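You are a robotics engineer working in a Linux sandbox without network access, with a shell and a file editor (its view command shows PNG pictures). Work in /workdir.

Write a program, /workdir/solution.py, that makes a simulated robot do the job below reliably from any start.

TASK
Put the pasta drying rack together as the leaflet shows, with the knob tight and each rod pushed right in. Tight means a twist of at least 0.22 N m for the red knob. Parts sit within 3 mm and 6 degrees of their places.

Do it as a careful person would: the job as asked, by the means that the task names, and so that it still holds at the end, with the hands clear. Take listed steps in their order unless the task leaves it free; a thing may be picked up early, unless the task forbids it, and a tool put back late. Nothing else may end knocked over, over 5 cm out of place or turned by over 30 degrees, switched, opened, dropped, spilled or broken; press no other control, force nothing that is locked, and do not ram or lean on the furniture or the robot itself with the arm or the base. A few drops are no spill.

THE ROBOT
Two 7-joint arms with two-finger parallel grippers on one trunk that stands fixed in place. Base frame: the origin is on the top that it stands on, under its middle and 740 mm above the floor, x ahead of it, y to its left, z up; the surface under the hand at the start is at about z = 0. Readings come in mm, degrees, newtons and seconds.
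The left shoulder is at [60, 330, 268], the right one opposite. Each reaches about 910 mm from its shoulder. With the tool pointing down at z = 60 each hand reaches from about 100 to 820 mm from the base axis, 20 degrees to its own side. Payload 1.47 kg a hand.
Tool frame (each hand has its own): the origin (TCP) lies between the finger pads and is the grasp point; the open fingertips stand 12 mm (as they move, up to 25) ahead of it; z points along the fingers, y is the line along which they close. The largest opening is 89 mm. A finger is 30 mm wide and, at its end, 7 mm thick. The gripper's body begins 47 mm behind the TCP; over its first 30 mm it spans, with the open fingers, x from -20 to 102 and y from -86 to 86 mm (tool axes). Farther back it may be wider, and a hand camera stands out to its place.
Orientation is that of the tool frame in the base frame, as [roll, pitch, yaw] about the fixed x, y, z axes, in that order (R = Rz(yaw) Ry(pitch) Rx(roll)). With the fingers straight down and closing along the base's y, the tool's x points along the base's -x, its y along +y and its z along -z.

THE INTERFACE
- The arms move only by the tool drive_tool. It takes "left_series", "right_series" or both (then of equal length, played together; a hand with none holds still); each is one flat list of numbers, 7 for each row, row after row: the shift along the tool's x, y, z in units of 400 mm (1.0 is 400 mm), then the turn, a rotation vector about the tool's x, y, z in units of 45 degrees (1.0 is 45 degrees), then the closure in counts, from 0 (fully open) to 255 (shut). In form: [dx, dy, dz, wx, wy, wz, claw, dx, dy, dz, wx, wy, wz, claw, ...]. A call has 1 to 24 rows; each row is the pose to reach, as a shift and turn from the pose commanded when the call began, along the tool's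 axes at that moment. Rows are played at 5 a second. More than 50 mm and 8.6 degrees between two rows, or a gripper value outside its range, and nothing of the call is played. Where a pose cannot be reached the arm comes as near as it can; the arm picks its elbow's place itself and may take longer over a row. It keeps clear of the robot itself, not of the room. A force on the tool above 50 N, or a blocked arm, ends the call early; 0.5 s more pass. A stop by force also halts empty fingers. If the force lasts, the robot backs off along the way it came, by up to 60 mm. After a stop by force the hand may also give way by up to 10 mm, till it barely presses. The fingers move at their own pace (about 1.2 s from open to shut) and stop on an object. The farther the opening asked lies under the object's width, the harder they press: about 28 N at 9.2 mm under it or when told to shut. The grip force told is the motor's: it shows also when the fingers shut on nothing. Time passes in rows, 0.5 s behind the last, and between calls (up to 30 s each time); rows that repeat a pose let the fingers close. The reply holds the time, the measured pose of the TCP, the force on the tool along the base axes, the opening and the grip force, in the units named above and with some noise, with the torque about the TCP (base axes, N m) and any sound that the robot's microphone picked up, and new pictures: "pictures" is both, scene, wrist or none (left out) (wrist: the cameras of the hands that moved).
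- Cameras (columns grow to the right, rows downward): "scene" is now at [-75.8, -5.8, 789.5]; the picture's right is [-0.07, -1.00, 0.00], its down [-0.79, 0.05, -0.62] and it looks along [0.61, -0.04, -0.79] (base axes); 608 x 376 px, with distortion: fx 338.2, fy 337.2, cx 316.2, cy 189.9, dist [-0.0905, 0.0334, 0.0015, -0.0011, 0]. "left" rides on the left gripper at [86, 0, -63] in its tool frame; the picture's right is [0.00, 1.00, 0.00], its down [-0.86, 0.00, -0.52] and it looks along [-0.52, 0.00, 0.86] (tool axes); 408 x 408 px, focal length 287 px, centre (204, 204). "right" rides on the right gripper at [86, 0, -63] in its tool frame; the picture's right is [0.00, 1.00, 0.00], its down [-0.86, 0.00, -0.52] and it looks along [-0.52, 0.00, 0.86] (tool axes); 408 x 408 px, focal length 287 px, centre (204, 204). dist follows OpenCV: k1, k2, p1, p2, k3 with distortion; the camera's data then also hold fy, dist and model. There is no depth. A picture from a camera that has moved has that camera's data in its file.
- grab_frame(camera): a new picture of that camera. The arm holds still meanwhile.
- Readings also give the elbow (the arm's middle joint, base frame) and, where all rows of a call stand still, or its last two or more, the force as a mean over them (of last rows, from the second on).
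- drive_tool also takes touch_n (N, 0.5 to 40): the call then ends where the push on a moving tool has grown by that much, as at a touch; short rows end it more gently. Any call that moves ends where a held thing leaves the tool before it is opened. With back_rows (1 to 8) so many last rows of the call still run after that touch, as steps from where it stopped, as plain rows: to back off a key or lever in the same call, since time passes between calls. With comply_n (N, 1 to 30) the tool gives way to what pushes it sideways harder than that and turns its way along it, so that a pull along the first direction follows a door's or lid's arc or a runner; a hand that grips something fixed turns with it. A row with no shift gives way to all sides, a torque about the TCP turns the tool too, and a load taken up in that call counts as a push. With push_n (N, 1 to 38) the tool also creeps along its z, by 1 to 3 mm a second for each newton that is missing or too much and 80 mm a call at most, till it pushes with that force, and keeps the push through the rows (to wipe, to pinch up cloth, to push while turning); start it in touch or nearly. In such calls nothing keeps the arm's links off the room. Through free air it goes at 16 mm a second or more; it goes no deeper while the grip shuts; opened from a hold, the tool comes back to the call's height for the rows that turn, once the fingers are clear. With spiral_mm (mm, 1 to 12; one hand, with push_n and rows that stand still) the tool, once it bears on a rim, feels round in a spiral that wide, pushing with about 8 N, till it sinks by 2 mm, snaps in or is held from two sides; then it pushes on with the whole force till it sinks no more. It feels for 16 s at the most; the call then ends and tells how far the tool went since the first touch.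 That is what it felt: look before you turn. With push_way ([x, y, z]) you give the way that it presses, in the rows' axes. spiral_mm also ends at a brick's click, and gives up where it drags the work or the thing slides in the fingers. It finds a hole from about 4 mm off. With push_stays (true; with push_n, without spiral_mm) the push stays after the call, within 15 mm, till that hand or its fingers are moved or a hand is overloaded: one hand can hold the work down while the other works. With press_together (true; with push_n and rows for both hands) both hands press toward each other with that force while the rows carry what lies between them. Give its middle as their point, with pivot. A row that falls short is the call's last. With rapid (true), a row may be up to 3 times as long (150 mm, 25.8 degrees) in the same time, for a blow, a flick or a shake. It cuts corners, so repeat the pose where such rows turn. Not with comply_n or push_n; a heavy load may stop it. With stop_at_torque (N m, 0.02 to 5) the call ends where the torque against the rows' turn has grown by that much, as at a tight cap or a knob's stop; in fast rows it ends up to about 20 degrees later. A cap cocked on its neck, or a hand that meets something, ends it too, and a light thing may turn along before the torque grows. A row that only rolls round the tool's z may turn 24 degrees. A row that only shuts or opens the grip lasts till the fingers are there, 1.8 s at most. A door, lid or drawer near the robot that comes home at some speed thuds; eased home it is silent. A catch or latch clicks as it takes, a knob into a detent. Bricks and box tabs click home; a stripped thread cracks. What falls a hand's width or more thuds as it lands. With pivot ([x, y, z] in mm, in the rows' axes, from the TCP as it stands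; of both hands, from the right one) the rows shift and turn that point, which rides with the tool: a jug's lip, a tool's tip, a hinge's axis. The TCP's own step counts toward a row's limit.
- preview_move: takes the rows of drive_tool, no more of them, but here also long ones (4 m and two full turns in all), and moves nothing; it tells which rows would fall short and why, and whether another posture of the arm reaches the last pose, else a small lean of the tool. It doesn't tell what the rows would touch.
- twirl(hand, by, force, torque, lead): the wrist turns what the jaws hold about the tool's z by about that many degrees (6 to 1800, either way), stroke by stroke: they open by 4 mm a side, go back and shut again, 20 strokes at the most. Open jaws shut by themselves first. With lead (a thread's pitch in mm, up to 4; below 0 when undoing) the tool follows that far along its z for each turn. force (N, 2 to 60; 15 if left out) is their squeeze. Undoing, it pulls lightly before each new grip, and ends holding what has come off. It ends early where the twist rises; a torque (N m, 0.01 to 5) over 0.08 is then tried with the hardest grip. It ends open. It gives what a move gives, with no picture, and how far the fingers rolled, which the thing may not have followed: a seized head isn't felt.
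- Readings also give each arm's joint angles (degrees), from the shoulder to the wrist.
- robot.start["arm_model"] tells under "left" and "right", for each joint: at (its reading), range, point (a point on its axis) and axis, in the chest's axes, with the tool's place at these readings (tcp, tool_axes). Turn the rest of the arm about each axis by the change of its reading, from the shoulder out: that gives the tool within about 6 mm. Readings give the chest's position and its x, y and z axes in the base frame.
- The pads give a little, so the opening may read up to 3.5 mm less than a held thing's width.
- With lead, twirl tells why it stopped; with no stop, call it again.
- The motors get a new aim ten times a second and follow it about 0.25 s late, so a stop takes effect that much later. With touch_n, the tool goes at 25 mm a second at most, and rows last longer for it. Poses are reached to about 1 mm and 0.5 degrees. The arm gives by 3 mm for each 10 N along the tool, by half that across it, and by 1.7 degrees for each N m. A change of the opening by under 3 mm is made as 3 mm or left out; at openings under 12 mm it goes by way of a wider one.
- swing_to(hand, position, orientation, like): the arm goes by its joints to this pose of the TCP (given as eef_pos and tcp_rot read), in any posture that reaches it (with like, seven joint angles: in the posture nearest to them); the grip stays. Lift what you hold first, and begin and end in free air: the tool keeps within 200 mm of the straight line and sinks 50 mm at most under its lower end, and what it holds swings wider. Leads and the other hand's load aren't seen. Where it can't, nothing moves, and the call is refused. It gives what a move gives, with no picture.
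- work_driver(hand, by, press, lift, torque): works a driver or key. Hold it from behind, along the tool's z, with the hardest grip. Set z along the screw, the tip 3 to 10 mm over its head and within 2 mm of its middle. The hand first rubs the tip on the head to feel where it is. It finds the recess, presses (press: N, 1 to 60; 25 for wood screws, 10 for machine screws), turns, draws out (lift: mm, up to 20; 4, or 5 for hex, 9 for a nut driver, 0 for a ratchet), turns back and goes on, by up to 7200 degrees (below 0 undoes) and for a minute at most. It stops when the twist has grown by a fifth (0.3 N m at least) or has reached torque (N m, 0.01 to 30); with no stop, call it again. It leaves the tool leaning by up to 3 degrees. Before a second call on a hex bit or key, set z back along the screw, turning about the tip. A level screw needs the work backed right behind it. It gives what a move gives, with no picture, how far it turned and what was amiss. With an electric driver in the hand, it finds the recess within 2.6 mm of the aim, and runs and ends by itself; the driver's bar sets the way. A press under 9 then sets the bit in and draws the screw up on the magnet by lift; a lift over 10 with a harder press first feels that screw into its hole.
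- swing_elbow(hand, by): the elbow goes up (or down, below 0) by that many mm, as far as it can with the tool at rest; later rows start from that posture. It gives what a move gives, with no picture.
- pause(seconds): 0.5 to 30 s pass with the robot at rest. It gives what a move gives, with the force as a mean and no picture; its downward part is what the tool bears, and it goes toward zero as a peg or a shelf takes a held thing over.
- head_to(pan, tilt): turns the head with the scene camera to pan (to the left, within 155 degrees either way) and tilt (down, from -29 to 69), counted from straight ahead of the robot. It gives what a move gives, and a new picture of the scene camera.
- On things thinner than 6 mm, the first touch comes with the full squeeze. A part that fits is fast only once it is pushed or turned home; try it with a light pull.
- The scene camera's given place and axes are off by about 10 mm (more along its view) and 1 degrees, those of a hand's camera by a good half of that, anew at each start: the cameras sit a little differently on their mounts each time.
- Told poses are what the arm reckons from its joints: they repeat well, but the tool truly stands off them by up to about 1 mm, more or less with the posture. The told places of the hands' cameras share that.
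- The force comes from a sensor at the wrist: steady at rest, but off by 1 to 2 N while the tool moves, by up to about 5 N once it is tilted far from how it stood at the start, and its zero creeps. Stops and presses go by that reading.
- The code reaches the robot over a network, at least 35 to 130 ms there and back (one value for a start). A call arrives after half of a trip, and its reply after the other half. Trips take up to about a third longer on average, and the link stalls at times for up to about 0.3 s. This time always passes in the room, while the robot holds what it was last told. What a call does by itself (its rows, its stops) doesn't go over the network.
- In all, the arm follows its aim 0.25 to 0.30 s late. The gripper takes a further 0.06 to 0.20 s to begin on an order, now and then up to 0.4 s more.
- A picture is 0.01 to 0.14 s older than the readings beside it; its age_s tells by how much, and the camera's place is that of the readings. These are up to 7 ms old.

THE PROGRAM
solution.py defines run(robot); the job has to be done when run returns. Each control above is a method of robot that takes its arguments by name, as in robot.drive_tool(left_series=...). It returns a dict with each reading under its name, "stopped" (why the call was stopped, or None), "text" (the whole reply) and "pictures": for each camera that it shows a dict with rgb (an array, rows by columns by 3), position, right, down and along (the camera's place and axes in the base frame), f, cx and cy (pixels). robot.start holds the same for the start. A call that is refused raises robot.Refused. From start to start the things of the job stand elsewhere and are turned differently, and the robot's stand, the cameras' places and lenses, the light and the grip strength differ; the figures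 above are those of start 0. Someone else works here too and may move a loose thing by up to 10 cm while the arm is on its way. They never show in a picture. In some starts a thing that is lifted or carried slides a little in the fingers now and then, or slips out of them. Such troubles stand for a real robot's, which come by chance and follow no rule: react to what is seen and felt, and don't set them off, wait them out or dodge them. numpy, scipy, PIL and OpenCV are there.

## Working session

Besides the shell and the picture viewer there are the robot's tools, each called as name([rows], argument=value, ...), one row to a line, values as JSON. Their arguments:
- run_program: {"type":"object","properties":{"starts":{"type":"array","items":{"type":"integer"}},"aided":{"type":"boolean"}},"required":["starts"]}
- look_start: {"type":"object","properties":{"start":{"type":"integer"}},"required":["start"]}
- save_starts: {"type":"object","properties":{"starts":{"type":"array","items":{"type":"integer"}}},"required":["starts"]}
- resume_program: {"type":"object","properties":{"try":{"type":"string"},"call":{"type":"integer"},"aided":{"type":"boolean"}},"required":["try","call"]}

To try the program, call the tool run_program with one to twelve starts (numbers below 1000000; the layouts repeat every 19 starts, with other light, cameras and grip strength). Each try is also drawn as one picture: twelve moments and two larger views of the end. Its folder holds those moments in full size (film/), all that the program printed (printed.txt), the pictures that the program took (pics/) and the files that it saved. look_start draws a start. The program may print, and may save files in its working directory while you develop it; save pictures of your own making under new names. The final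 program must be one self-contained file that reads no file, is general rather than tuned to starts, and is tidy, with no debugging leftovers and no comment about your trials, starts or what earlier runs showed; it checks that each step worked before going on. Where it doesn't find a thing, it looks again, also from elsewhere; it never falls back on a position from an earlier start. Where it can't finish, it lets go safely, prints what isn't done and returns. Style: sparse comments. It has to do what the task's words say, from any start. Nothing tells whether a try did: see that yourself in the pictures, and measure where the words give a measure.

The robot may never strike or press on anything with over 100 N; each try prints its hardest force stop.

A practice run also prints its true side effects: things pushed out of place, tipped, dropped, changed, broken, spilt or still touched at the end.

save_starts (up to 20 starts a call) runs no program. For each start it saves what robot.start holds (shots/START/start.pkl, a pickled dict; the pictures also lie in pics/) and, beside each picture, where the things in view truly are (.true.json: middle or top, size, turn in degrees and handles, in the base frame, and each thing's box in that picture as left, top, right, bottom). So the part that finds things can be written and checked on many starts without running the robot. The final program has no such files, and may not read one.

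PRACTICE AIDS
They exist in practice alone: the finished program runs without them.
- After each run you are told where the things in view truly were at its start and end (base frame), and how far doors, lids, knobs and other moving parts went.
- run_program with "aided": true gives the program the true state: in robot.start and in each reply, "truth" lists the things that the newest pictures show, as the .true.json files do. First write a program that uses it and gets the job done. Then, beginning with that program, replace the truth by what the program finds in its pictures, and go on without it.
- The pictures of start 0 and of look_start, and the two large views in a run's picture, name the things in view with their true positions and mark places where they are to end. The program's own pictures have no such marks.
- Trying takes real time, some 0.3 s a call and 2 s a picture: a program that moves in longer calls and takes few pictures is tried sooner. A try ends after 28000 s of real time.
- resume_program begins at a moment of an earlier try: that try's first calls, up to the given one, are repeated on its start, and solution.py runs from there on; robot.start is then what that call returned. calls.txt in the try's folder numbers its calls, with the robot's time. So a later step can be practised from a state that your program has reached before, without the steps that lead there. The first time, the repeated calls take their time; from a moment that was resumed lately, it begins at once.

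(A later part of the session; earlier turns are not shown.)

```bash
cd /workdir && ls runs/026_start2 runs/026_start2/pics && cat src/a_geom.py src/b_shapes.py
```

```text
runs/026_start2:
calls.txt
film
film.png
log.txt
pics
printed.txt
solution.py
v000.pkl
v001.pkl
v002.pkl
v003.pkl
v004.pkl
v005.pkl

runs/026_start2/pics:
421_left.json
421_left.png
427_right.json
427_right.png
429_right.json
429_right.png
434_right.json
434_right.png
436_right.json
436_right.png
441_right.json
441_right.png
445_left.json
445_left.png
"""Assembles the pasta drying rack: feet, post, hubs, collar, washer, knob, then eight rods."""
from collections import namedtuple

import cv2
import numpy as np
from scipy.sparse import csr_matrix
from scipy.spatial import cKDTree
from scipy.spatial.transform import Rotation

EX, EY, EZ = np.eye(3)
HANDS = ('left', 'right')


class Failed(Exception):
    """A step could not be done."""


# ---------------------------------------------------------------- poses (4 x 4, mm and degrees)

def unit(v):
    return np.asarray(v, float) / np.linalg.norm(v)


def shift(x=0.0, y=0.0, z=0.0):
    T = np.eye(4)
    T[:3, 3] = x, y, z
    return T


def turn(axis, angle):
    T = np.eye(4)
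    T[:3, :3] = cv2.Rodrigues(np.radians(angle) * np.asarray(axis, float))[0]
    return T


def pose(R, p):
    T = np.eye(4)
    T[:3, :3], T[:3, 3] = R, p
    return T


def inv(T):
    return pose(T[:3, :3].T, -T[:3, :3].T @ T[:3, 3])


def apply(T, points):
    return np.asarray(points, float) @ T[:3, :3].T + T[:3, 3]


def rotvec(R):
    return Rotation.from_matrix(R[:3, :3]).as_rotvec(degrees=True)


def nudge(T, d):
    """T shifted by d[:3] and turned about its own origin by d[3:], in the outer axes."""
    return pose(turn(d[3:], 1)[:3, :3] @ T[:3, :3], T[:3, 3] + d[:3])


def gap(A, B):
    """The nudge that takes B to A."""
    return np.r_[A[:3, 3] - B[:3, 3], rotvec(A[:3, :3] @ B[:3, :3].T)]


def apart(A, B):
    d = gap(A, B)
    return np.linalg.norm(d[:3]), np.linalg.norm(d[3:])


def between(A, B, s):
    return nudge(A, s * gap(B, A))


def heading(v):
    return np.degrees(np.arctan2(v[1], v[0]))


def lean(T):
    return np.degrees(np.arccos(np.clip(T[2, 2], -1, 1)))


def wrap(angle, period=360):
    return (angle + period / 2) % period - period / 2


def upright(x, y, z, yaw=0.0):
    return shift(x, y, z) @ turn(EZ, yaw)


# ---------------------------------------------------------------- the parts' shapes

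TRAY_Z, TRAY_HALF = 10.0, (165.0, 175.0)
FOOT_H, POST_SEAT, POST_SHOULDER, SHAFT_TOP, STUD_TOP = 24.0, 23.0, 160.0, 251.3, 267.5
HUB_R, HUB_H, BORE_Z, COLLAR_H, WASHER_H, ROD_HALF = 36.0, 38.0, 14.0, 16.0, 2.5, 75.0
ROD_ROW = 38.0 * (np.arange(8) - 3.5)
KNOB_HEAD = [(10.5, 9.5), (16, 15.5), (17, 25), (13.5, 30), (6, 32)]


class Shape:
    """Edges to look for, convex solids that hide things, and surface points to keep clear of."""

    def __init__(self):
        self.edges, self.drums, self.rounds, self.solids, self.skin = [], [], [], [], []

    def line(self, a, b, weight=1.0, spacing=4.0):
        a, b = np.array(a, float), np.array(b, float)
        n = max(3, round(np.linalg.norm(b - a) / spacing))
        along = ((np.arange(n) + 1) / (n + 1))[:, None]
        self.edges.append((a + along * (b - a), np.tile(unit(b - a), (n, 1)), np.full(n, weight)))

    def loop(self, corners, weight=1.0, spacing=4.0):
        for a, b in zip(np.roll(corners, 1, 0), corners):
            self.line(a, b, weight, spacing)

    def square(self, half, z, weight=1.0):
        self.loop([(half, half, z), (-half, half, z), (-half, -half, z), (half, -half, z)], weight, 2.4)

    def ring(self, radius, T, weight=1.0, n=32):
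        out = circle(n)
        self.edges.append((apply(T, out * radius), np.cross(EZ, out) @ T[:3, :3].T, np.full(n, weight)))

    def prism(self, outline, y0, y1, spacing=5.0):
        """A convex outline in x and z, drawn out along y."""
        outline = np.array(outline, float)
        sides = np.roll(outline, -1, 0) - outline
        normals = np.c_[sides[:, 1], -sides[:, 0]] / np.linalg.norm(sides, axis=1)[:, None]
        normals *= np.sign(((outline - outline.mean(0)) * normals).sum(1))[:, None]
        faces = np.c_[normals[:, 0], np.zeros(len(sides)), normals[:, 1], (normals * outline).sum(1)]
        self.solids.append(np.r_[faces, [[0, 1, 0, y1], [0, -1, 0, -y0]]])
        for corner, side in zip(outline, sides):
            for x, z in np.linspace(corner, corner + side, int(np.linalg.norm(side) / spacing) + 1, False):
                self.skin += [(x, y, z) for y in np.linspace(y0, y1, int((y1 - y0) / spacing) + 2)]

    def box(self, xs, ys, zs):
        self.prism([(xs[0], zs[0]), (xs[1], zs[0]), (xs[1], zs[1]), (xs[0], zs[1])], *ys)

    def drum(self, radius, z0, z1, weight=1.0, top=None):
        """A cylinder, or a cone if its top radius differs."""
        top = radius if top is None else top
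        slope = (top - radius) / (z1 - z0)
        faces = np.c_[circle(16)[:, :2], np.full(16, -slope), np.full(16, 0.985 * radius - slope * z0)]
        self.solids.append(np.r_[faces / np.hypot(1, slope), [[0, 0, 1, z1], [0, 0, -1, -z0]]])
        for r, z in np.linspace((radius, z0), (top, z1), int((z1 - z0) / 6) + 2):
            self.skin += list(circle(int(r) + 3) * r + z * EZ)
        for r in np.arange(top - 6, 0, -6):
            self.skin += list(circle(int(r) + 3) * r + z1 * EZ)
        if weight:
            self.drums.append((radius, z0, z1, weight))

    def rounded(self, profile, n):
        """A smooth convex body of revolution: only its outline shows."""
        self.rounds.append((np.concatenate([circle(40) * r + z * EZ for r, z in profile]), n))
        for (r0, z0), (r1, z1) in zip(profile, profile[1:]):
            self.drum(r0, z0, z1, 0, r1)

    def samples(self, eye):
        """Points, directions, weights and edge numbers of all edges, as seen from the eye."""
        edges = list(self.edges)
        for radius, z0, z1, weight in self.drums:
            reach = np.hypot(*eye[:2])
            if reach > radius:
                z = np.linspace(z0, z1, max(3, round((z1 - z0) / 4)) + 2)[1:-1]
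                for sign in (1, -1):
                    a = np.arctan2(eye[1], eye[0]) + sign * np.arccos(radius / reach)
                    points = np.c_[np.tile([radius * np.cos(a), radius * np.sin(a)], (len(z), 1)), z]
                    edges.append((points, np.tile(EZ, (len(z), 1)), np.full(len(z), weight)))
        edges += [outline(points, eye, n) for points, n in self.rounds]
        number = np.concatenate([np.full(len(e[2]), k) for k, e in enumerate(edges)])
        return (*(np.concatenate(column) for column in zip(*edges)), number)

    def hides(self, points, eye, shrink=0.35):
        hidden = np.zeros(len(points), bool)
        for faces in self.solids:
            a = points @ faces[:, :3].T - faces[:, 3] + shrink
            b = faces[:, :3] @ eye - faces[:, 3] + shrink
            cross = a / (a - b + 1e-12)
            enter = np.where(a > 0, np.where(b > 0, 2, cross), 0).max(1)
            hidden |= enter < np.where((a <= 0) & (b > 0), cross, 1).min(1)
        return hidden

    def done(self):
        self.skin = np.array(self.skin)
        self.middle = (self.skin.min(0) + self.skin.max(0)) / 2
        self.radius = np.linalg.norm(self.skin - self.middle, axis=1).max()
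        return self


def circle(n):
    a = np.arange(n) * 2 * np.pi / n
    return np.c_[np.cos(a), np.sin(a), np.zeros(n)]


def outline(points, eye, n):
    """Evenly spread samples of a convex body's outline."""
    rays = points - eye
    rays /= np.linalg.norm(rays, axis=1)[:, None]
    flat = rays @ np.linalg.svd(rays.mean(0)[None])[2].T
    flat = flat[:, 1:] / np.abs(flat[:, :1])
    hull = cv2.convexHull(1e3 * flat.astype(np.float32), returnPoints=False)[:, 0]
    hull = np.r_[hull, hull[0]]
    length = np.r_[0, np.cumsum(np.minimum(np.linalg.norm(np.diff(flat[hull], axis=0), axis=1), 0.4))]
    at = (np.arange(n) + 0.5) * length[-1] / n
    k = np.searchsorted(length, at) - 1
    a, b = points[hull[k]], points[hull[k + 1]]
    share = ((at - length[k]) / (length[k + 1] - length[k]))[:, None]
    return a + share * (b - a), (b - a) / np.linalg.norm(b - a, axis=1)[:, None], np.ones(n)


def foot_shape(notch_up):
    s = Shape()
    notch = [(23, 24), (23, 12), (-23, 12), (-23, 24)] if notch_up else []
    arch = [] if notch_up else [(-23, 0), (-23, 12), (23, 12), (23, 0)]
    side = [(-110, 0), *arch, (110, 0), (110, 14), (85, 24), *notch, (-85, 24), (-110, 14)]
    for (x0, z0), (x1, z1) in zip(np.roll(side, 1, 0), side):
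        for y in (-22, 22):
            s.line((x0, y, z0), (x1, y, z1), 0.3 if z0 == z1 == 0 else 1.0, 6)
        s.line((x1, -22, z1), (x1, 22, z1), 0.3 if z1 == 0 or abs(x1) == 85 else 1.0, 5)
    s.square(8.22, 12 if notch_up else 24)
    for k in (1, -1):
        s.prism([(23 * k, 0), (110 * k, 0), (110 * k, 14), (85 * k, 24), (23 * k, 24)], -22, 22)
    s.box((-25, 25), (-22, 22), (0, 12) if notch_up else (12, 24))
    return s.done()


def post_shape():
    s = Shape()
    for z0, z1, end in ((0, POST_SEAT, 0), (POST_SHOULDER, SHAFT_TOP, SHAFT_TOP)):
        for x, y in ((1, 1), (-1, 1), (-1, -1), (1, -1)):
            s.line((7.6 * x, 7.6 * y, z0), (7.6 * x, 7.6 * y, z1))
        s.square(7.6, end)
    s.box((-7.6, 7.6), (-7.6, 7.6), (0, SHAFT_TOP))
    s.ring(16, shift(z=POST_SEAT))
    s.ring(16, shift(z=POST_SHOULDER))
    s.drum(16, POST_SEAT, POST_SEAT + 9)
    s.drum(16, POST_SEAT + 8, POST_SEAT + 18, 0, 13)
    s.drum(13.1, POST_SEAT + 17, POST_SHOULDER - 17)
    s.drum(13, POST_SHOULDER - 18, POST_SHOULDER - 8, 0, 16)
    s.drum(16, POST_SHOULDER - 9, POST_SHOULDER)
    s.drum(3.5, SHAFT_TOP - 1, STUD_TOP - 1)
    s.ring(2.6, shift(z=STUD_TOP), 0.5, 12)
    return s.done()


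def hub_shape(first_bore):
    s = Shape()
    s.ring(HUB_R, shift(), 0.4, 48)
    s.ring(HUB_R, shift(z=25.9), 1.0, 48)
    s.ring(17, shift(z=25.9), 0.3)
    s.ring(17, shift(z=HUB_H))
    s.square(8.15, HUB_H)
    s.drum(HUB_R, 0, 25.9)
    s.drum(17, 25, HUB_H)
    for k in range(4):
        s.ring(5.15, turn(EZ, first_bore + 90 * k) @ shift(HUB_R - 0.2, 0, BORE_Z) @ turn(EY, 90), 1.0, 16)
    return s.done()


def collar_shape():
    s = Shape()
    s.ring(16.9, shift(), 0.5)
    s.ring(16.9, shift(z=COLLAR_H))
    s.square(8.3, COLLAR_H)
    s.square(8.3, 0)
    s.drum(16.9, 0, COLLAR_H)
    return s.done()


def washer_shape():
    s = Shape()
    for z in (0, WASHER_H):
        s.ring(17, shift(z=z), 1.0 if z else 0.5, 40)
        s.ring(4.1, shift(z=z), 1.0, 16)
    s.drum(17, 0, WASHER_H, 0)
    return s.done()


def knob_shape():
    s = Shape()
    s.ring(11.2, shift(), 1.0, 24)
    s.drum(11, 0, 7)
    s.drum(10, 6, 11, 0)
    s.rounded(KNOB_HEAD, 48)
    return s.done()


def rod_shape():
    s = Shape()
    s.rounded([(3.5, -ROD_HALF), (5, 2.5 - ROD_HALF), (5, ROD_HALF - 2.5), (3.5, ROD_HALF)], 80)
    return s.done()


def row_shape():
    """The eight rods side by side on their two rails."""
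    s = Shape()
    for y in ROD_ROW:
        s.loop([(-ROD_HALF, y - 5, 27), (ROD_HALF, y - 5, 27), (ROD_HALF, y + 5, 27), (-ROD_HALF, y + 5, 27)], 1.0, 12)
    for x in (-46, -38, 38, 46):
        for y in ROD_ROW[1:]:
            s.line((x, y - 30, 22), (x, y - 8, 22), 1.0, 12)
    s.box((-46, 46), (ROD_ROW[0], ROD_ROW[-1]), (TRAY_Z, 11))
    return s.done()


def tray_shape():
    s = Shape()
    x, y = TRAY_HALF
    for k in (1, -1):
        s.line((k * x, 12 - y, TRAY_Z), (k * x, y - 12, TRAY_Z), 1.0, 12)
        s.line((12 - x, k * y, TRAY_Z), (x - 12, k * y, TRAY_Z), 1.0, 12)
    s.prism([(-x, 0), (x, 0), (x, TRAY_Z), (-x, TRAY_Z)], -y, y, 8)
    return s.done()


def props_shape(places, half_width, half_length, height):
    """Blocks on a tray, at these places along x, that carry a part."""
    s = Shape()
    for x in places:
        s.box((x - half_width, x + half_width), (-half_length, half_length), (TRAY_Z, height))
    return s.done()


def leaflet_shape():
    s = Shape()
    s.loop([(0, 215, 1), (0, -215, 1), (-155, -215, 255), (-155, 215, 255)], 1.0, 16)
    s.loop([(0, 215, 2), (-195, 215, 2), (-195, -215, 2), (0, -215, 2)], 1.0, 16)
    s.prism([(0, 0), (-155, 255), (-158, 253), (-4, 0)], -215, 215, 10)
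    s.prism([(0, 0), (0, 2), (-195, 2), (-195, 0)], -215, 215, 30)
    return s.done()


def finger_tip(width):
    """How far the fingertips stand ahead of the TCP at this opening."""
    return float(np.interp(width, [0, 19, 37, 54, 72, 89], [24.6, 25.2, 24.7, 22.5, 18.6, 12.7]))


def finger_shape(width):
    s = Shape()
    tip = finger_tip(width)
    for half, inner, outer, back, front in ((16, 0, 7.5, 50, -0.3), (13, 4, 14.5, 50, 13), (16, 0, 24, 90, 44)):
        for k in (1, -1):
            ys = sorted([k * (width / 2 + inner), k * (width / 2 + outer)])
            s.prism([(-half, tip - back), (half, tip - back), (half, tip - front), (-half, tip - front)], *ys, 50)
    return s.done()


class Body:
    """A thing: T is its pose in the base frame, or in the tool frame of the hand that holds it.

    Once mounted, it sits about at `seat` in the frame of its `base`."""

    def __init__(self, name, shape, T=None):
        self.name, self.shape, self.T = name, shape, T
        self.hand = self.base = self.seat = None

    def at(self, tools):
        return self.T if self.hand is None else tools[self.hand] @ self.T
```

```bash
cd /workdir && cat src/c_vision.py src/d_chain.py
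```

```text
# ---------------------------------------------------------------- seeing

class Sight:
    """A camera's pose and lens, and where the robot stands in its way."""

    def __init__(self, lens, camera, hand, tools, screens, balls):
        self.camera, self.hand, self.tools, self.screens, self.balls = camera, hand, tools, screens, balls
        self.focal = np.array([lens['f'], lens.get('fy', lens['f'])])
        self.centre = np.array([lens['cx'], lens['cy']]) - 0.5
        self.dist = np.array(lens.get('dist', np.zeros(5)), float)
        self.size = np.array(np.shape(lens['rgb'])[1::-1])

    def project(self, points, camera=None):
        """Pixels of the points, and which of them fall inside the picture."""
        q = apply(inv(self.camera if camera is None else camera), points)
        xy = q[..., :2] / np.maximum(q[..., 2:], 1)
        r2 = (xy ** 2).sum(-1, keepdims=True)
        if self.dist.any():
            k1, k2, p1, p2, _ = self.dist
            skew = 2 * xy.prod(-1, keepdims=True) * [p1, p2] + (r2 + 2 * xy ** 2) * [p2, p1]
            xy = xy * (1 + k1 * r2 + k2 * r2 ** 2) + skew
        uv = self.centre + self.focal * xy
        return uv, (q[..., 2] > 20) & (r2[..., 0] < 2.5) & (uv > 3).all(-1) & (uv < self.size - 4).all(-1)

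    def hidden(self, points, bodies, eye):
        hidden = np.zeros(len(points), bool)
        rays = points - eye
        length = np.linalg.norm(rays, axis=1)
        rays = rays / length[:, None]

        def crossed(centre, radius):
            along = np.clip(rays @ (centre - eye), 0, length)
            return np.linalg.norm(eye + along[:, None] * rays - centre, axis=1) < radius

        for shape, T in self.screens + [(b.shape, b.at(self.tools)) for b in bodies]:
            near = ~hidden & crossed(apply(T, shape.middle), shape.radius)
            if near.any():
                hidden[near] = shape.hides(apply(inv(T), points[near]), apply(inv(T), eye))
        for ball in self.balls:
            if self.project(ball[:3])[1] or np.linalg.norm(ball[:3] - eye) < 8 * ball[3]:
                hidden |= crossed(ball[:3], ball[3])
        return hidden

    def edges(self, body, scenery, camera=None):
        """The body's edge samples that can be seen and told apart: points, directions, weights, numbers."""
        camera = self.camera if camera is None else camera
        T = body.at(self.tools)
        points, ways, weights, numbers = body.shape.samples(apply(inv(T), camera[:3, 3]))
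        points, ways = apply(T, points), ways @ T[:3, :3].T
        uv, keep = self.project(points, camera)
        tangents = self.project(points + ways, camera)[0] - uv
        scale = np.linalg.norm(tangents, axis=1)
        keep &= scale > 0.2 * np.median(scale)
        keep[keep] = ~self.hidden(points[keep], [body] + [b for b in scenery if b is not body], camera[:3, 3])
        k = np.flatnonzero(keep)
        t = tangents[k] / scale[k, None]
        offsets = uv[k][:, None] - uv[k]
        across = np.abs(offsets[..., 0] * t[:, 1, None] - offsets[..., 1] * t[:, 0, None])
        twin = (across < 2.2) & (np.abs(offsets).max(2) < 5) & (np.abs(t @ t.T) > 0.9) & (numbers[k][:, None] != numbers[k])
        return points[k], ways[k], weights[k] * np.where(twin.any(1), 0.15, 1), numbers[k]

    def sharpness(self, body, scenery, spot):
        """How well the body's edges round the spot would fix its place (an information matrix)."""
        points, ways, weights, numbers = self.edges(body, scenery)
        rays = points - self.camera[:3, 3]
        slopes = np.cross(rays, ways)
        slopes *= (self.focal[0] / np.linalg.norm(slopes, axis=1) / np.linalg.norm(rays, axis=1))[:, None]
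        weights = weights * np.exp(-((points - spot) ** 2).sum(1) / 70 ** 2) / (0.4 + 0.04 * np.bincount(numbers)[numbers])
        return slopes.T @ (slopes * weights[:, None])


class View(Sight):
    """A picture, with its edges in light and in hue."""

    def __init__(self, picture, *where):
        super().__init__(picture, *where)
        self.rgb = np.asarray(picture['rgb'])
        image = cv2.GaussianBlur(self.rgb.astype(np.float32), (0, 0), 0.65)
        grey = image.mean(2)
        hue = cv2.GaussianBlur((image - grey[..., None]) / (grey[..., None] + 12), (0, 0), 0.5)
        self.light = cv2.GaussianBlur(grey, (0, 0), 1.5) + 30
        self.gx, self.gy = (np.dstack([1.7 * cv2.Scharr(grey, -1, *d), 3 * self.light[..., None] * cv2.Scharr(hue, -1, *d)]) / 32
                            for d in ((1, 0), (0, 1)))
        grain = np.dstack([(self.gx ** 2 - self.gy ** 2).sum(2), 2 * (self.gx * self.gy).sum(2)])
        grain = cv2.GaussianBlur(grain, (0, 0), 0.6)
        # Edge direction as a doubled angle; the length nears 1 on any clear edge.
        self.grain = grain / (np.linalg.norm(grain, axis=2) + (0.06 * self.light) ** 2)[:, :, None]

    def nearest_edges(self, uv, tangents, reach):
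        """For each sample: how far along its normal the picture's edge lies, and how clear that is."""
        normals = tangents[:, ::-1] * [-1, 1]
        steps = np.arange(-reach - 0.5, reach + 0.6, 0.5)
        gx = gy = 0
        for aside in (-1.2, 0, 1.2):
            at = ((uv + aside * tangents)[:, None] + steps[:, None] * normals[:, None]).astype(np.float32)
            gx = gx + cv2.remap(self.gx, at, None, cv2.INTER_CUBIC) / 3
            gy = gy + cv2.remap(self.gy, at, None, cv2.INTER_CUBIC) / 3
        across = np.linalg.norm(gx * normals[:, 0, None, None] + gy * normals[:, 1, None, None], axis=2)
        along = np.linalg.norm(gx * tangents[:, 0, None, None] + gy * tangents[:, 1, None, None], axis=2)
        light = cv2.remap(self.light, uv[:, None].astype(np.float32), None, cv2.INTER_LINEAR)
        contrast = (np.maximum(across - along, 0) / np.maximum(light, 30))[:, 1:-1]
        peak = (across[:, 1:-1] >= across[:, :-2]) & (across[:, 1:-1] > across[:, 2:])
        clear = peak * contrast ** 2 / (contrast ** 2 + 0.03 ** 2)
        best = (clear * contrast ** 0.3 * np.exp(-(steps[1:-1] / reach) ** 2)).argmax(1)
        rows = np.arange(len(best))
        a, b, c = (across[rows, best + k] for k in range(3))
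        fine = np.clip(0.25 * (a - c) / np.minimum(a - 2 * b + c, -1e-6), -0.5, 0.5)
        return steps[best + 1] + fine, clear[rows, best]

    def match(self, body, scenery, reach, camera=None):
        """Pixel offsets of the body's edges, their clarity and weights, and their slopes against a shift of the point."""
        camera = self.camera if camera is None else camera
        points, ways, weights, numbers = self.edges(body, scenery, camera)
        if len(points) < 4:
            return None
        uv = self.project(points, camera)[0]
        tangents = self.project(points + 0.1 * ways, camera)[0] - uv
        tangents /= np.linalg.norm(tangents, axis=1)[:, None]
        offsets, clear = self.nearest_edges(uv, tangents, reach)
        normals = tangents[:, ::-1] * [-1, 1]
        slopes = np.column_stack([((self.project(points + 0.1 * e, camera)[0] - uv) * normals).sum(1) / 0.1 for e in np.eye(3)])
        return points, offsets, clear, weights, numbers, slopes

    def tint(self, body, scenery):
        """Redness, yellowness and lightness (against its surroundings) of the body's lit side, if most of it shows."""
        T = body.at(self.tools)
        points = apply(T, body.shape.skin[::len(body.shape.skin) // 300 + 1])
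        uv, keep = self.project(points)
        keep[keep] = ~self.hidden(points[keep], [b for b in scenery if b is not body], self.camera[:3, 3])
        if keep.mean() < 0.5:
            return None
        inner = np.zeros(self.rgb.shape[:2], np.uint8)
        cv2.fillConvexPoly(inner, cv2.convexHull(np.round(uv[keep]).astype(np.int32)), 1)
        around = cv2.dilate(inner, np.ones((21, 21))) > cv2.dilate(inner, np.ones((5, 5)))
        pixels = self.rgb[cv2.erode(inner, np.ones((3, 3))) > 0] + 1.0
        if len(pixels) < 12:
            return None
        r, g, b = np.log(np.median(pixels[pixels.sum(1) >= np.median(pixels.sum(1))], 0))
        return np.array([r - g, g - b, r - np.log(np.percentile(self.rgb[around, 0], 75) + 1.0)])


def hinge_of(body, T):
    """The frame that a body's doubt is given in: the tool's, its own if mounted, else upright at its middle."""
    return np.eye(4) if body.hand else T if body.base else shift(*apply(T, body.shape.middle))


def swung(T, d, hinge):
    return hinge @ nudge(np.eye(4), d) @ inv(hinge) @ T


def twist_rows(slopes, arms, R):
    """Slopes against a shift and a turn, both given in the axes R."""
    return np.c_[slopes @ R, np.radians(np.cross(arms, slopes)) @ R]


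def support(views, body, scenery, cameras=None):
    """The share of the body's visible edges that the pictures show, and how much edge is visible."""
    found = total = 0.0
    for k, view in enumerate(views):
        seen = view.match(body, scenery, 2, None if cameras is None else cameras[k])
        if seen:
            _, offsets, clear, weights, _, _ = seen
            found += (weights * clear * np.exp(-offsets ** 2)).sum()
            total += weights.sum()
    return found / (total + 4), total


def fit(views, doubts, scenery, slacks=None, reaches=(4, 3, 2, 2), priors=None, mounts=None, starts=None):
    """Moves the bodies in doubts (body: six deviations) till their edges lie on the pictures' edges.

    A mounted body moves with its base, which comes before it. A slack (mm, degrees) lets a view's
    camera stand off its told pose. With mounts (hand: camera in the tool frame) those are
    corrected too. Returns each body's support."""
    bodies, given = list(doubts), priors or {}
    bases = [bodies.index(b.base) if b.base in doubts else None for b in bodies]
    slacks = [(0.3, 0.06)] * len(views) if slacks is None else slacks
    spread = np.concatenate([doubts[b] for b in bodies] + [np.repeat(s, 3) for s in slacks] + [np.repeat((8, 1), 3)] * 2)
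    state, priors, hinges = np.zeros((len(spread) // 6, 6)), [], []
    for k, (body, base) in enumerate(zip(bodies, bases)):
        priors.append(given.get(body, body.T) if base is None else priors[base] @ body.seat)
        hinges.append(hinge_of(body, priors[k]))
        own = body.T if base is None else priors[base] @ inv(body.base.T) @ body.T
        state[k] = gap(inv(hinges[k]) @ own @ inv(priors[k]) @ hinges[k], np.eye(4))
    for j, camera in enumerate(starts or []):
        state[len(bodies) + j] = gap(camera, views[j].camera)

    def cameras():
        return [nudge(v.camera if mounts is None else v.tools[v.hand] @ nudge(mounts[v.hand], state[HANDS.index(v.hand) - 2]),
                      state[len(bodies) + j]) for j, v in enumerate(views)]

    for reach in reaches:
        rows, offsets, weights, groups = [], [], [], []
        for j, (view, camera) in enumerate(zip(views, cameras())):
            for k, body in enumerate(bodies):
                seen = view.match(body, scenery, reach, camera)
                if seen is None:
                    continue
                points, offset, clear, weight, numbers, slopes = seen
                J = np.zeros((len(points),) + state.shape)
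                while k is not None:
                    hinge = view.tools[body.hand] if body.hand else hinges[k]
                    J[:, k] = twist_rows(slopes, points - apply(hinge, state[k, :3]), hinge[:3, :3])
                    k = bases[k]
                J[:, len(bodies) + j] = -twist_rows(slopes, points - camera[:3, 3], np.eye(3))
                if mounts is not None:
                    J[:, HANDS.index(view.hand) - 2] = -twist_rows(slopes, points - camera[:3, 3], view.tools[view.hand][:3, :3])
                rows.append(J.reshape(len(points), -1))
                offsets.append(offset)
                weights.append(clear * weight)
                groups.append(numbers + 1000 * len(groups))
        if not rows:
            break
        J, offsets, weights = np.concatenate(rows), np.concatenate(offsets), np.concatenate(weights)
        groups = np.unique(np.concatenate(groups), return_inverse=True)[1]
        member = csr_matrix((np.ones(len(groups)), (groups, np.arange(len(groups)))))
        step, scale = np.zeros(state.size), reach / 4
        for _ in range(4):
            w = weights / (1 + ((offsets - J @ step) / scale) ** 2) ** 1.5 / scale ** 2
            # Each edge as a whole may seem shifted by a fraction of a pixel.
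            shared, shared_offset = member @ (J * w[:, None]), member @ (w * offsets)
            share = 1 / (member @ w + 1 / 0.2 ** 2)
            H = J.T @ (J * w[:, None]) - shared.T @ (shared * share[:, None]) + np.diag(spread ** -2.0)
            step = np.linalg.solve(H, J.T @ (w * offsets) - shared.T @ (share * shared_offset) - state.ravel() / spread ** 2)
        state += step.reshape(-1, 6)
        for k, (body, base) in enumerate(zip(bodies, bases)):
            body.T = swung(priors[k], state[k], hinges[k])
            if base is not None:
                body.T = body.base.T @ inv(priors[base]) @ body.T
    found = {body: support(views, body, scenery, cameras())[0] for body in bodies}
    if mounts is not None:
        for k, hand in enumerate(HANDS):
            mounts[hand] = nudge(mounts[hand], state[k - 2])
        for view in views:
            view.camera = view.tools[view.hand] @ mounts[view.hand]
    return found


def hunt(views, body, doubt, scenery, tries=3000, keep=4):
    """Poses within the doubt whose edges run roughly along edges in the pictures, best first."""
    rng = np.random.default_rng(1)
    hinge, doubt = hinge_of(body, body.T), np.asarray(doubt, float)
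    outlines = []
    for view in views:
        points, ways, weights, _ = view.edges(body, scenery)
        k = rng.permutation(len(points))[:110]
        outer = view.tools[body.hand] if body.hand else hinge
        if len(k) > 3:
            outlines.append((view, inv(outer) @ view.camera, apply(inv(outer), points[k]), ways[k] @ outer[:3, :3], weights[k]))
    if not outlines:
        return [body.T]

    def rate(moves, blur):
        R = Rotation.from_rotvec(moves[:, 3:], degrees=True).as_matrix().transpose(0, 2, 1)
        total = -0.01 * ((moves / doubt) ** 2).sum(1) * sum(o[4].sum() for o in outlines) / 6
        for view, camera, points, ways, weights in outlines:
            moved = points @ R + moves[:, None, :3]
            uv = view.project(moved, camera)[0]
            t = view.project(moved + ways @ R, camera)[0] - uv
            grain = cv2.remap(cv2.GaussianBlur(view.grain, (0, 0), blur), uv.astype(np.float32), None, cv2.INTER_LINEAR)
            agree = (grain[..., 0] * (t[..., 1] ** 2 - t[..., 0] ** 2) - 2 * grain[..., 1] * t.prod(-1)) / ((t ** 2).sum(-1) + 1e-9)
            total += np.maximum(agree, -0.1) @ weights
        return total

    def distinct(moves, scores, n):
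        lever = np.r_[np.ones(3), np.full(3, np.radians(body.shape.radius) / 2)]
        chosen = []
        for k in np.argsort(-scores)[:400]:
            if len(chosen) < n and all(np.linalg.norm((moves[k] - m) * lever) > 2.5 for m in chosen):
                chosen.append(moves[k])
        return np.array(chosen)

    moves = rng.uniform(-1.8, 1.8, (tries, 6)) * doubt
    moves[0] = 0
    moves = distinct(moves, rate(moves, 2.5), 24)
    for blur, shrink in ((2.0, 0.35), (1.3, 0.18), (0.8, 0.08)):
        cloud = moves[:, None] + rng.normal(size=(len(moves), 50, 6)) * doubt * shrink * (np.arange(50) > 0)[:, None]
        scores = rate(cloud.reshape(-1, 6), blur).reshape(len(moves), -1)
        moves, scores = cloud[np.arange(len(moves)), scores.argmax(1)], scores.max(1)
    return [swung(body.T, d, hinge) for d in distinct(moves, scores, keep)]


def locate(views, body, doubt, scenery, slacks=None, tries=3000):
    """Searches the body's doubt and leaves it at the best fitting pose. Returns the support."""
    prior, results = body.T, []
    for start in [prior] + hunt(views, body, doubt, scenery, tries):
        body.T = start
        score = fit(views, {body: doubt}, scenery, slacks, (3, 2, 2), {body: prior})[body]
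        results.append((score, body.T))
    score, body.T = max(results, key=lambda r: r[0])
    return score


class Ground:
    """The views' edges laid flat on a grid at any height over table and trays, to search for shapes."""

    def __init__(self, views, area, cell, scenery=(), trays=()):
        self.cell, self.levels = cell, {}
        spans = [np.arange(low, high, cell) for low, high in zip(np.min(area, 0)[:2], np.max(area, 0)[:2])]
        self.points = np.dstack([*np.meshgrid(*spans, indexing='ij'), np.zeros((len(spans[0]), len(spans[1])))])
        self.points[..., 2] = floor_at(self.points, trays)
        coarse = self.points[::4, ::4] + 20 * EZ
        self.views = []
        for view in views:
            free = view.project(coarse)[1]
            free[free] = ~view.hidden(coarse[free], scenery, view.camera[:3, 3])
            free = cv2.resize(cv2.erode(free.astype(np.uint8), np.ones((3, 3))), self.points.shape[1::-1])
            if free.sum() > 50:
                i, j = np.nonzero(free)
                window = np.s_[i.min():i.max() + 2, j.min():j.max() + 2]
                self.views.append((view, window, free[window]))

    def level(self, z):
        if z not in self.levels:
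            total, count = np.zeros(self.points.shape[:2] + (2,)), np.full(self.points.shape[:2], 1e-9)
            for view, window, free in self.views:
                uv, inside = view.project(self.points[window] + z * EZ)
                grain = cv2.remap(view.grain, uv.astype(np.float32), None, cv2.INTER_LINEAR)
                angle = np.arctan2(grain[..., 1], grain[..., 0]) / 2
                normal = np.dstack([np.cos(angle), np.sin(angle)])
                dx, dy = np.gradient(view.project(self.points[window] * [1, 1, 0] + z * EZ)[0], axis=(0, 1))
                angle = 2 * np.arctan2((normal * dy).sum(2), (normal * dx).sum(2))
                weight = inside * free * np.abs(dx[..., 0] * dy[..., 1] - dx[..., 1] * dy[..., 0])
                total[window] += np.dstack([np.cos(angle), np.sin(angle)]) * (weight * np.linalg.norm(grain, axis=2))[..., None]
                count[window] += weight
            self.levels[z] = cv2.GaussianBlur((total / count[..., None]).astype(np.float32), (0, 0), 0.8)
        return self.levels[z]

    def scan(self, shape, rest, period, keep):
        """The best places for the shape lying as in rest, turned about the vertical: (score, pose)."""
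        eye = apply(inv(rest), [0, 0, 3000])
        points, ways, weights, numbers = shape.samples(eye)
        seen = ~shape.hides(points, eye)
        points, ways = apply(rest, points), ways @ rest[:3, :3].T
        seen &= (weights > 0.55) & (np.abs(ways[:, 2]) < 0.6)
        points, ways, numbers = points[seen], ways[seen], numbers[seen]
        weights = np.bincount(numbers)[numbers] ** -0.3
        heights = np.round(points[:, 2] / 5) * 5
        pad = int(np.linalg.norm(points[:, :2], axis=1).max() / self.cell) + 2
        m, n = self.points.shape[:2]
        best, best_yaw = np.full((m, n), -1.0, np.float32), np.zeros((m, n))
        layers = {z: np.pad(self.level(z), ((pad, pad), (pad, pad), (0, 0))).transpose(2, 0, 1).copy() for z in set(heights)}
        for yaw in np.linspace(0, period, max(1, int(np.radians(period) * pad / 1.6)), False):
            cells = np.round(apply(turn(EZ, yaw), points)[:, :2] / self.cell).astype(int) + pad
            angle = 2 * (np.arctan2(ways[:, 1], ways[:, 0]) + np.radians(yaw + 90))
            score = np.zeros((m, n), np.float32)
            for (i, j), z, a, w in zip(cells, heights, angle, weights / weights.sum()):
                for layer, factor in zip(layers[z], (np.cos(a), np.sin(a))):
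                    cv2.scaleAdd(layer[i:i + m, j:j + n], w * factor, score, score)
            best_yaw[score > best] = yaw
            best = np.maximum(best, score)
        i, j = np.nonzero(best >= cv2.dilate(best, np.ones((9, 9))))
        order = np.argsort(-best[i, j])[:keep]
        return [(best[a, b], upright(*self.points[a, b], best_yaw[a, b]) @ rest) for a, b in zip(i[order], j[order])]


def floor_at(points, trays):
    """The height of the table or tray under these points."""
    z = np.zeros(np.shape(points)[:-1])
    for tray in trays:
        z = np.where((np.abs(apply(inv(tray.T), points)[..., :2]) < TRAY_HALF).all(-1), TRAY_Z, z)
    return z
# ---------------------------------------------------------------- arm kinematics

def capsules(rows, spacing):
    """Balls (link, x, y, z, radius) strung along capsules."""
    balls = []
    for link, a, b, r in rows:
        n = int(np.ceil(np.linalg.norm(np.subtract(b, a)) / spacing)) + 1
        balls += [(link, *p, r) for p in np.linspace(a, b, n)]
    return np.array(balls)


# The right arm's links with all joints at zero, from the shoulder; the left arm mirrors them.
LINK_BALLS = capsules([
    (1, (0, 72, 0), (0, 72, 100), 52), (1, (0, 40, 120), (0, 0, 135), 52), (1, (0, 0, 165), (0, 0, 200), 52),
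    (2, (15, 0, 230), (52, 0, 293), 52), (3, (52, -70, 293), (-10, -70, 350), 48),
    (3, (-20, -35, 375), (-25, 0, 400), 48), (3, (-25, 0, 435), (-25, 0, 510), 46),
    (4, (-25, -30, 550), (-25, -50, 635), 38), (5, (-25, 0, 635), (-101, 0, 635), 44),
    (5, (-101, 0, 665), (-101, 0, 725), 42)], 35)


class Chain:
    """One arm's kinematics, for many postures at a time."""

    def __init__(self, start, hand):
        model = start['arm_model'][hand]
        undo, axes, points = np.eye(4), [], []
        for axis, point, at in zip(model['axis'], model['point'], model['at']):
            axes.append(undo[:3, :3] @ unit(axis))
            points.append(apply(undo, point))
            undo = shift(*points[-1]) @ turn(axes[-1], -at) @ shift(*-points[-1]) @ undo
        self.axes, self.points = np.array(axes), np.array(points) - points[0]
        self.tool = shift(*-points[0]) @ undo @ pose(np.array(model['tool_axes']).T, model['tcp'])
        self.shoulder = np.array(start['chest position']) + points[0]
        self.low, self.high = np.array(model['range']).T
        self.side = 1 if hand == 'left' else -1
        self.balls = LINK_BALLS * [1, 1, -self.side, 1, 1]
        self.cross = np.array([np.cross(np.eye(3), a) for a in self.axes])

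    def links(self, q):
        a = np.radians(np.atleast_2d(q))[:, :, None, None]
        steps = np.tile(np.eye(4), (len(a), 7, 1, 1))
        R = np.eye(3) + np.sin(a) * self.cross + (1 - np.cos(a)) * (self.cross @ self.cross)
        steps[:, :, :3, :3] = R
        steps[:, :, :3, 3] = self.points - np.einsum('nkij,kj->nki', R, self.points)
        steps[:, 0, :3, 3] += self.shoulder
        for k in range(1, 7):
            steps[:, k] = steps[:, k - 1] @ steps[:, k]
        return steps

    def tcp(self, q):
        return self.links(q)[:, 6] @ self.tool

    def solve(self, goals, seeds, rounds=30, rolling=False):
        """Postures near the seeds that reach the goals, and which of them do; rolling lets joints pass their stops."""
        q = np.array(np.atleast_2d(seeds), float)
        goals = np.broadcast_to(goals, (len(q), 4, 4))
        for _ in range(rounds):
            L = self.links(q)
            T = L[:, 6] @ self.tool
            spin = Rotation.from_matrix(goals[:, :3, :3] @ T[:, :3, :3].transpose(0, 2, 1)).as_rotvec()
            miss = np.c_[(goals[:, :3, 3] - T[:, :3, 3]) / 300, spin]
            size = np.linalg.norm(miss, axis=1)
            if size.max() < 2e-4:
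                break
            axes = np.einsum('nkij,kj->nki', L[:, :, :3, :3], self.axes)
            points = np.einsum('nkij,kj->nki', L[:, :, :3, :3], self.points) + L[:, :, :3, 3]
            J = np.concatenate([np.cross(axes, T[:, None, :3, 3] - points) / 300, axes], 2)
            H = J.transpose(0, 2, 1) @ J + (1e-4 + 0.05 * size ** 2)[:, None, None] * np.eye(6)
            step = (J @ np.linalg.solve(H, miss[:, :, None]))[:, :, 0]
            q += np.degrees(step)
            if rolling:
                q[:, ::2] = wrap(q[:, ::2])
            else:
                q = np.clip(q, self.low, self.high)
        return q, size < 1e-3

    def slack(self, q):
        return np.minimum(q - self.low, self.high - q).min(1)

    def strain(self, q):
        """Grows near the joints' stops, with a straight elbow or wrist, and with a twisted arm."""
        straight = (np.maximum(55 - q[:, 3], 0) / 20) ** 2 + (np.maximum(25 - np.abs(q[:, 5]), 0) / 15) ** 2
        return 8 / self.slack(q) + straight + (q[:, 2] / 110) ** 2 + (q[:, 4] / 130) ** 2 + (np.maximum(np.abs(q[:, 1]) - 55, 0) / 25) ** 2
```

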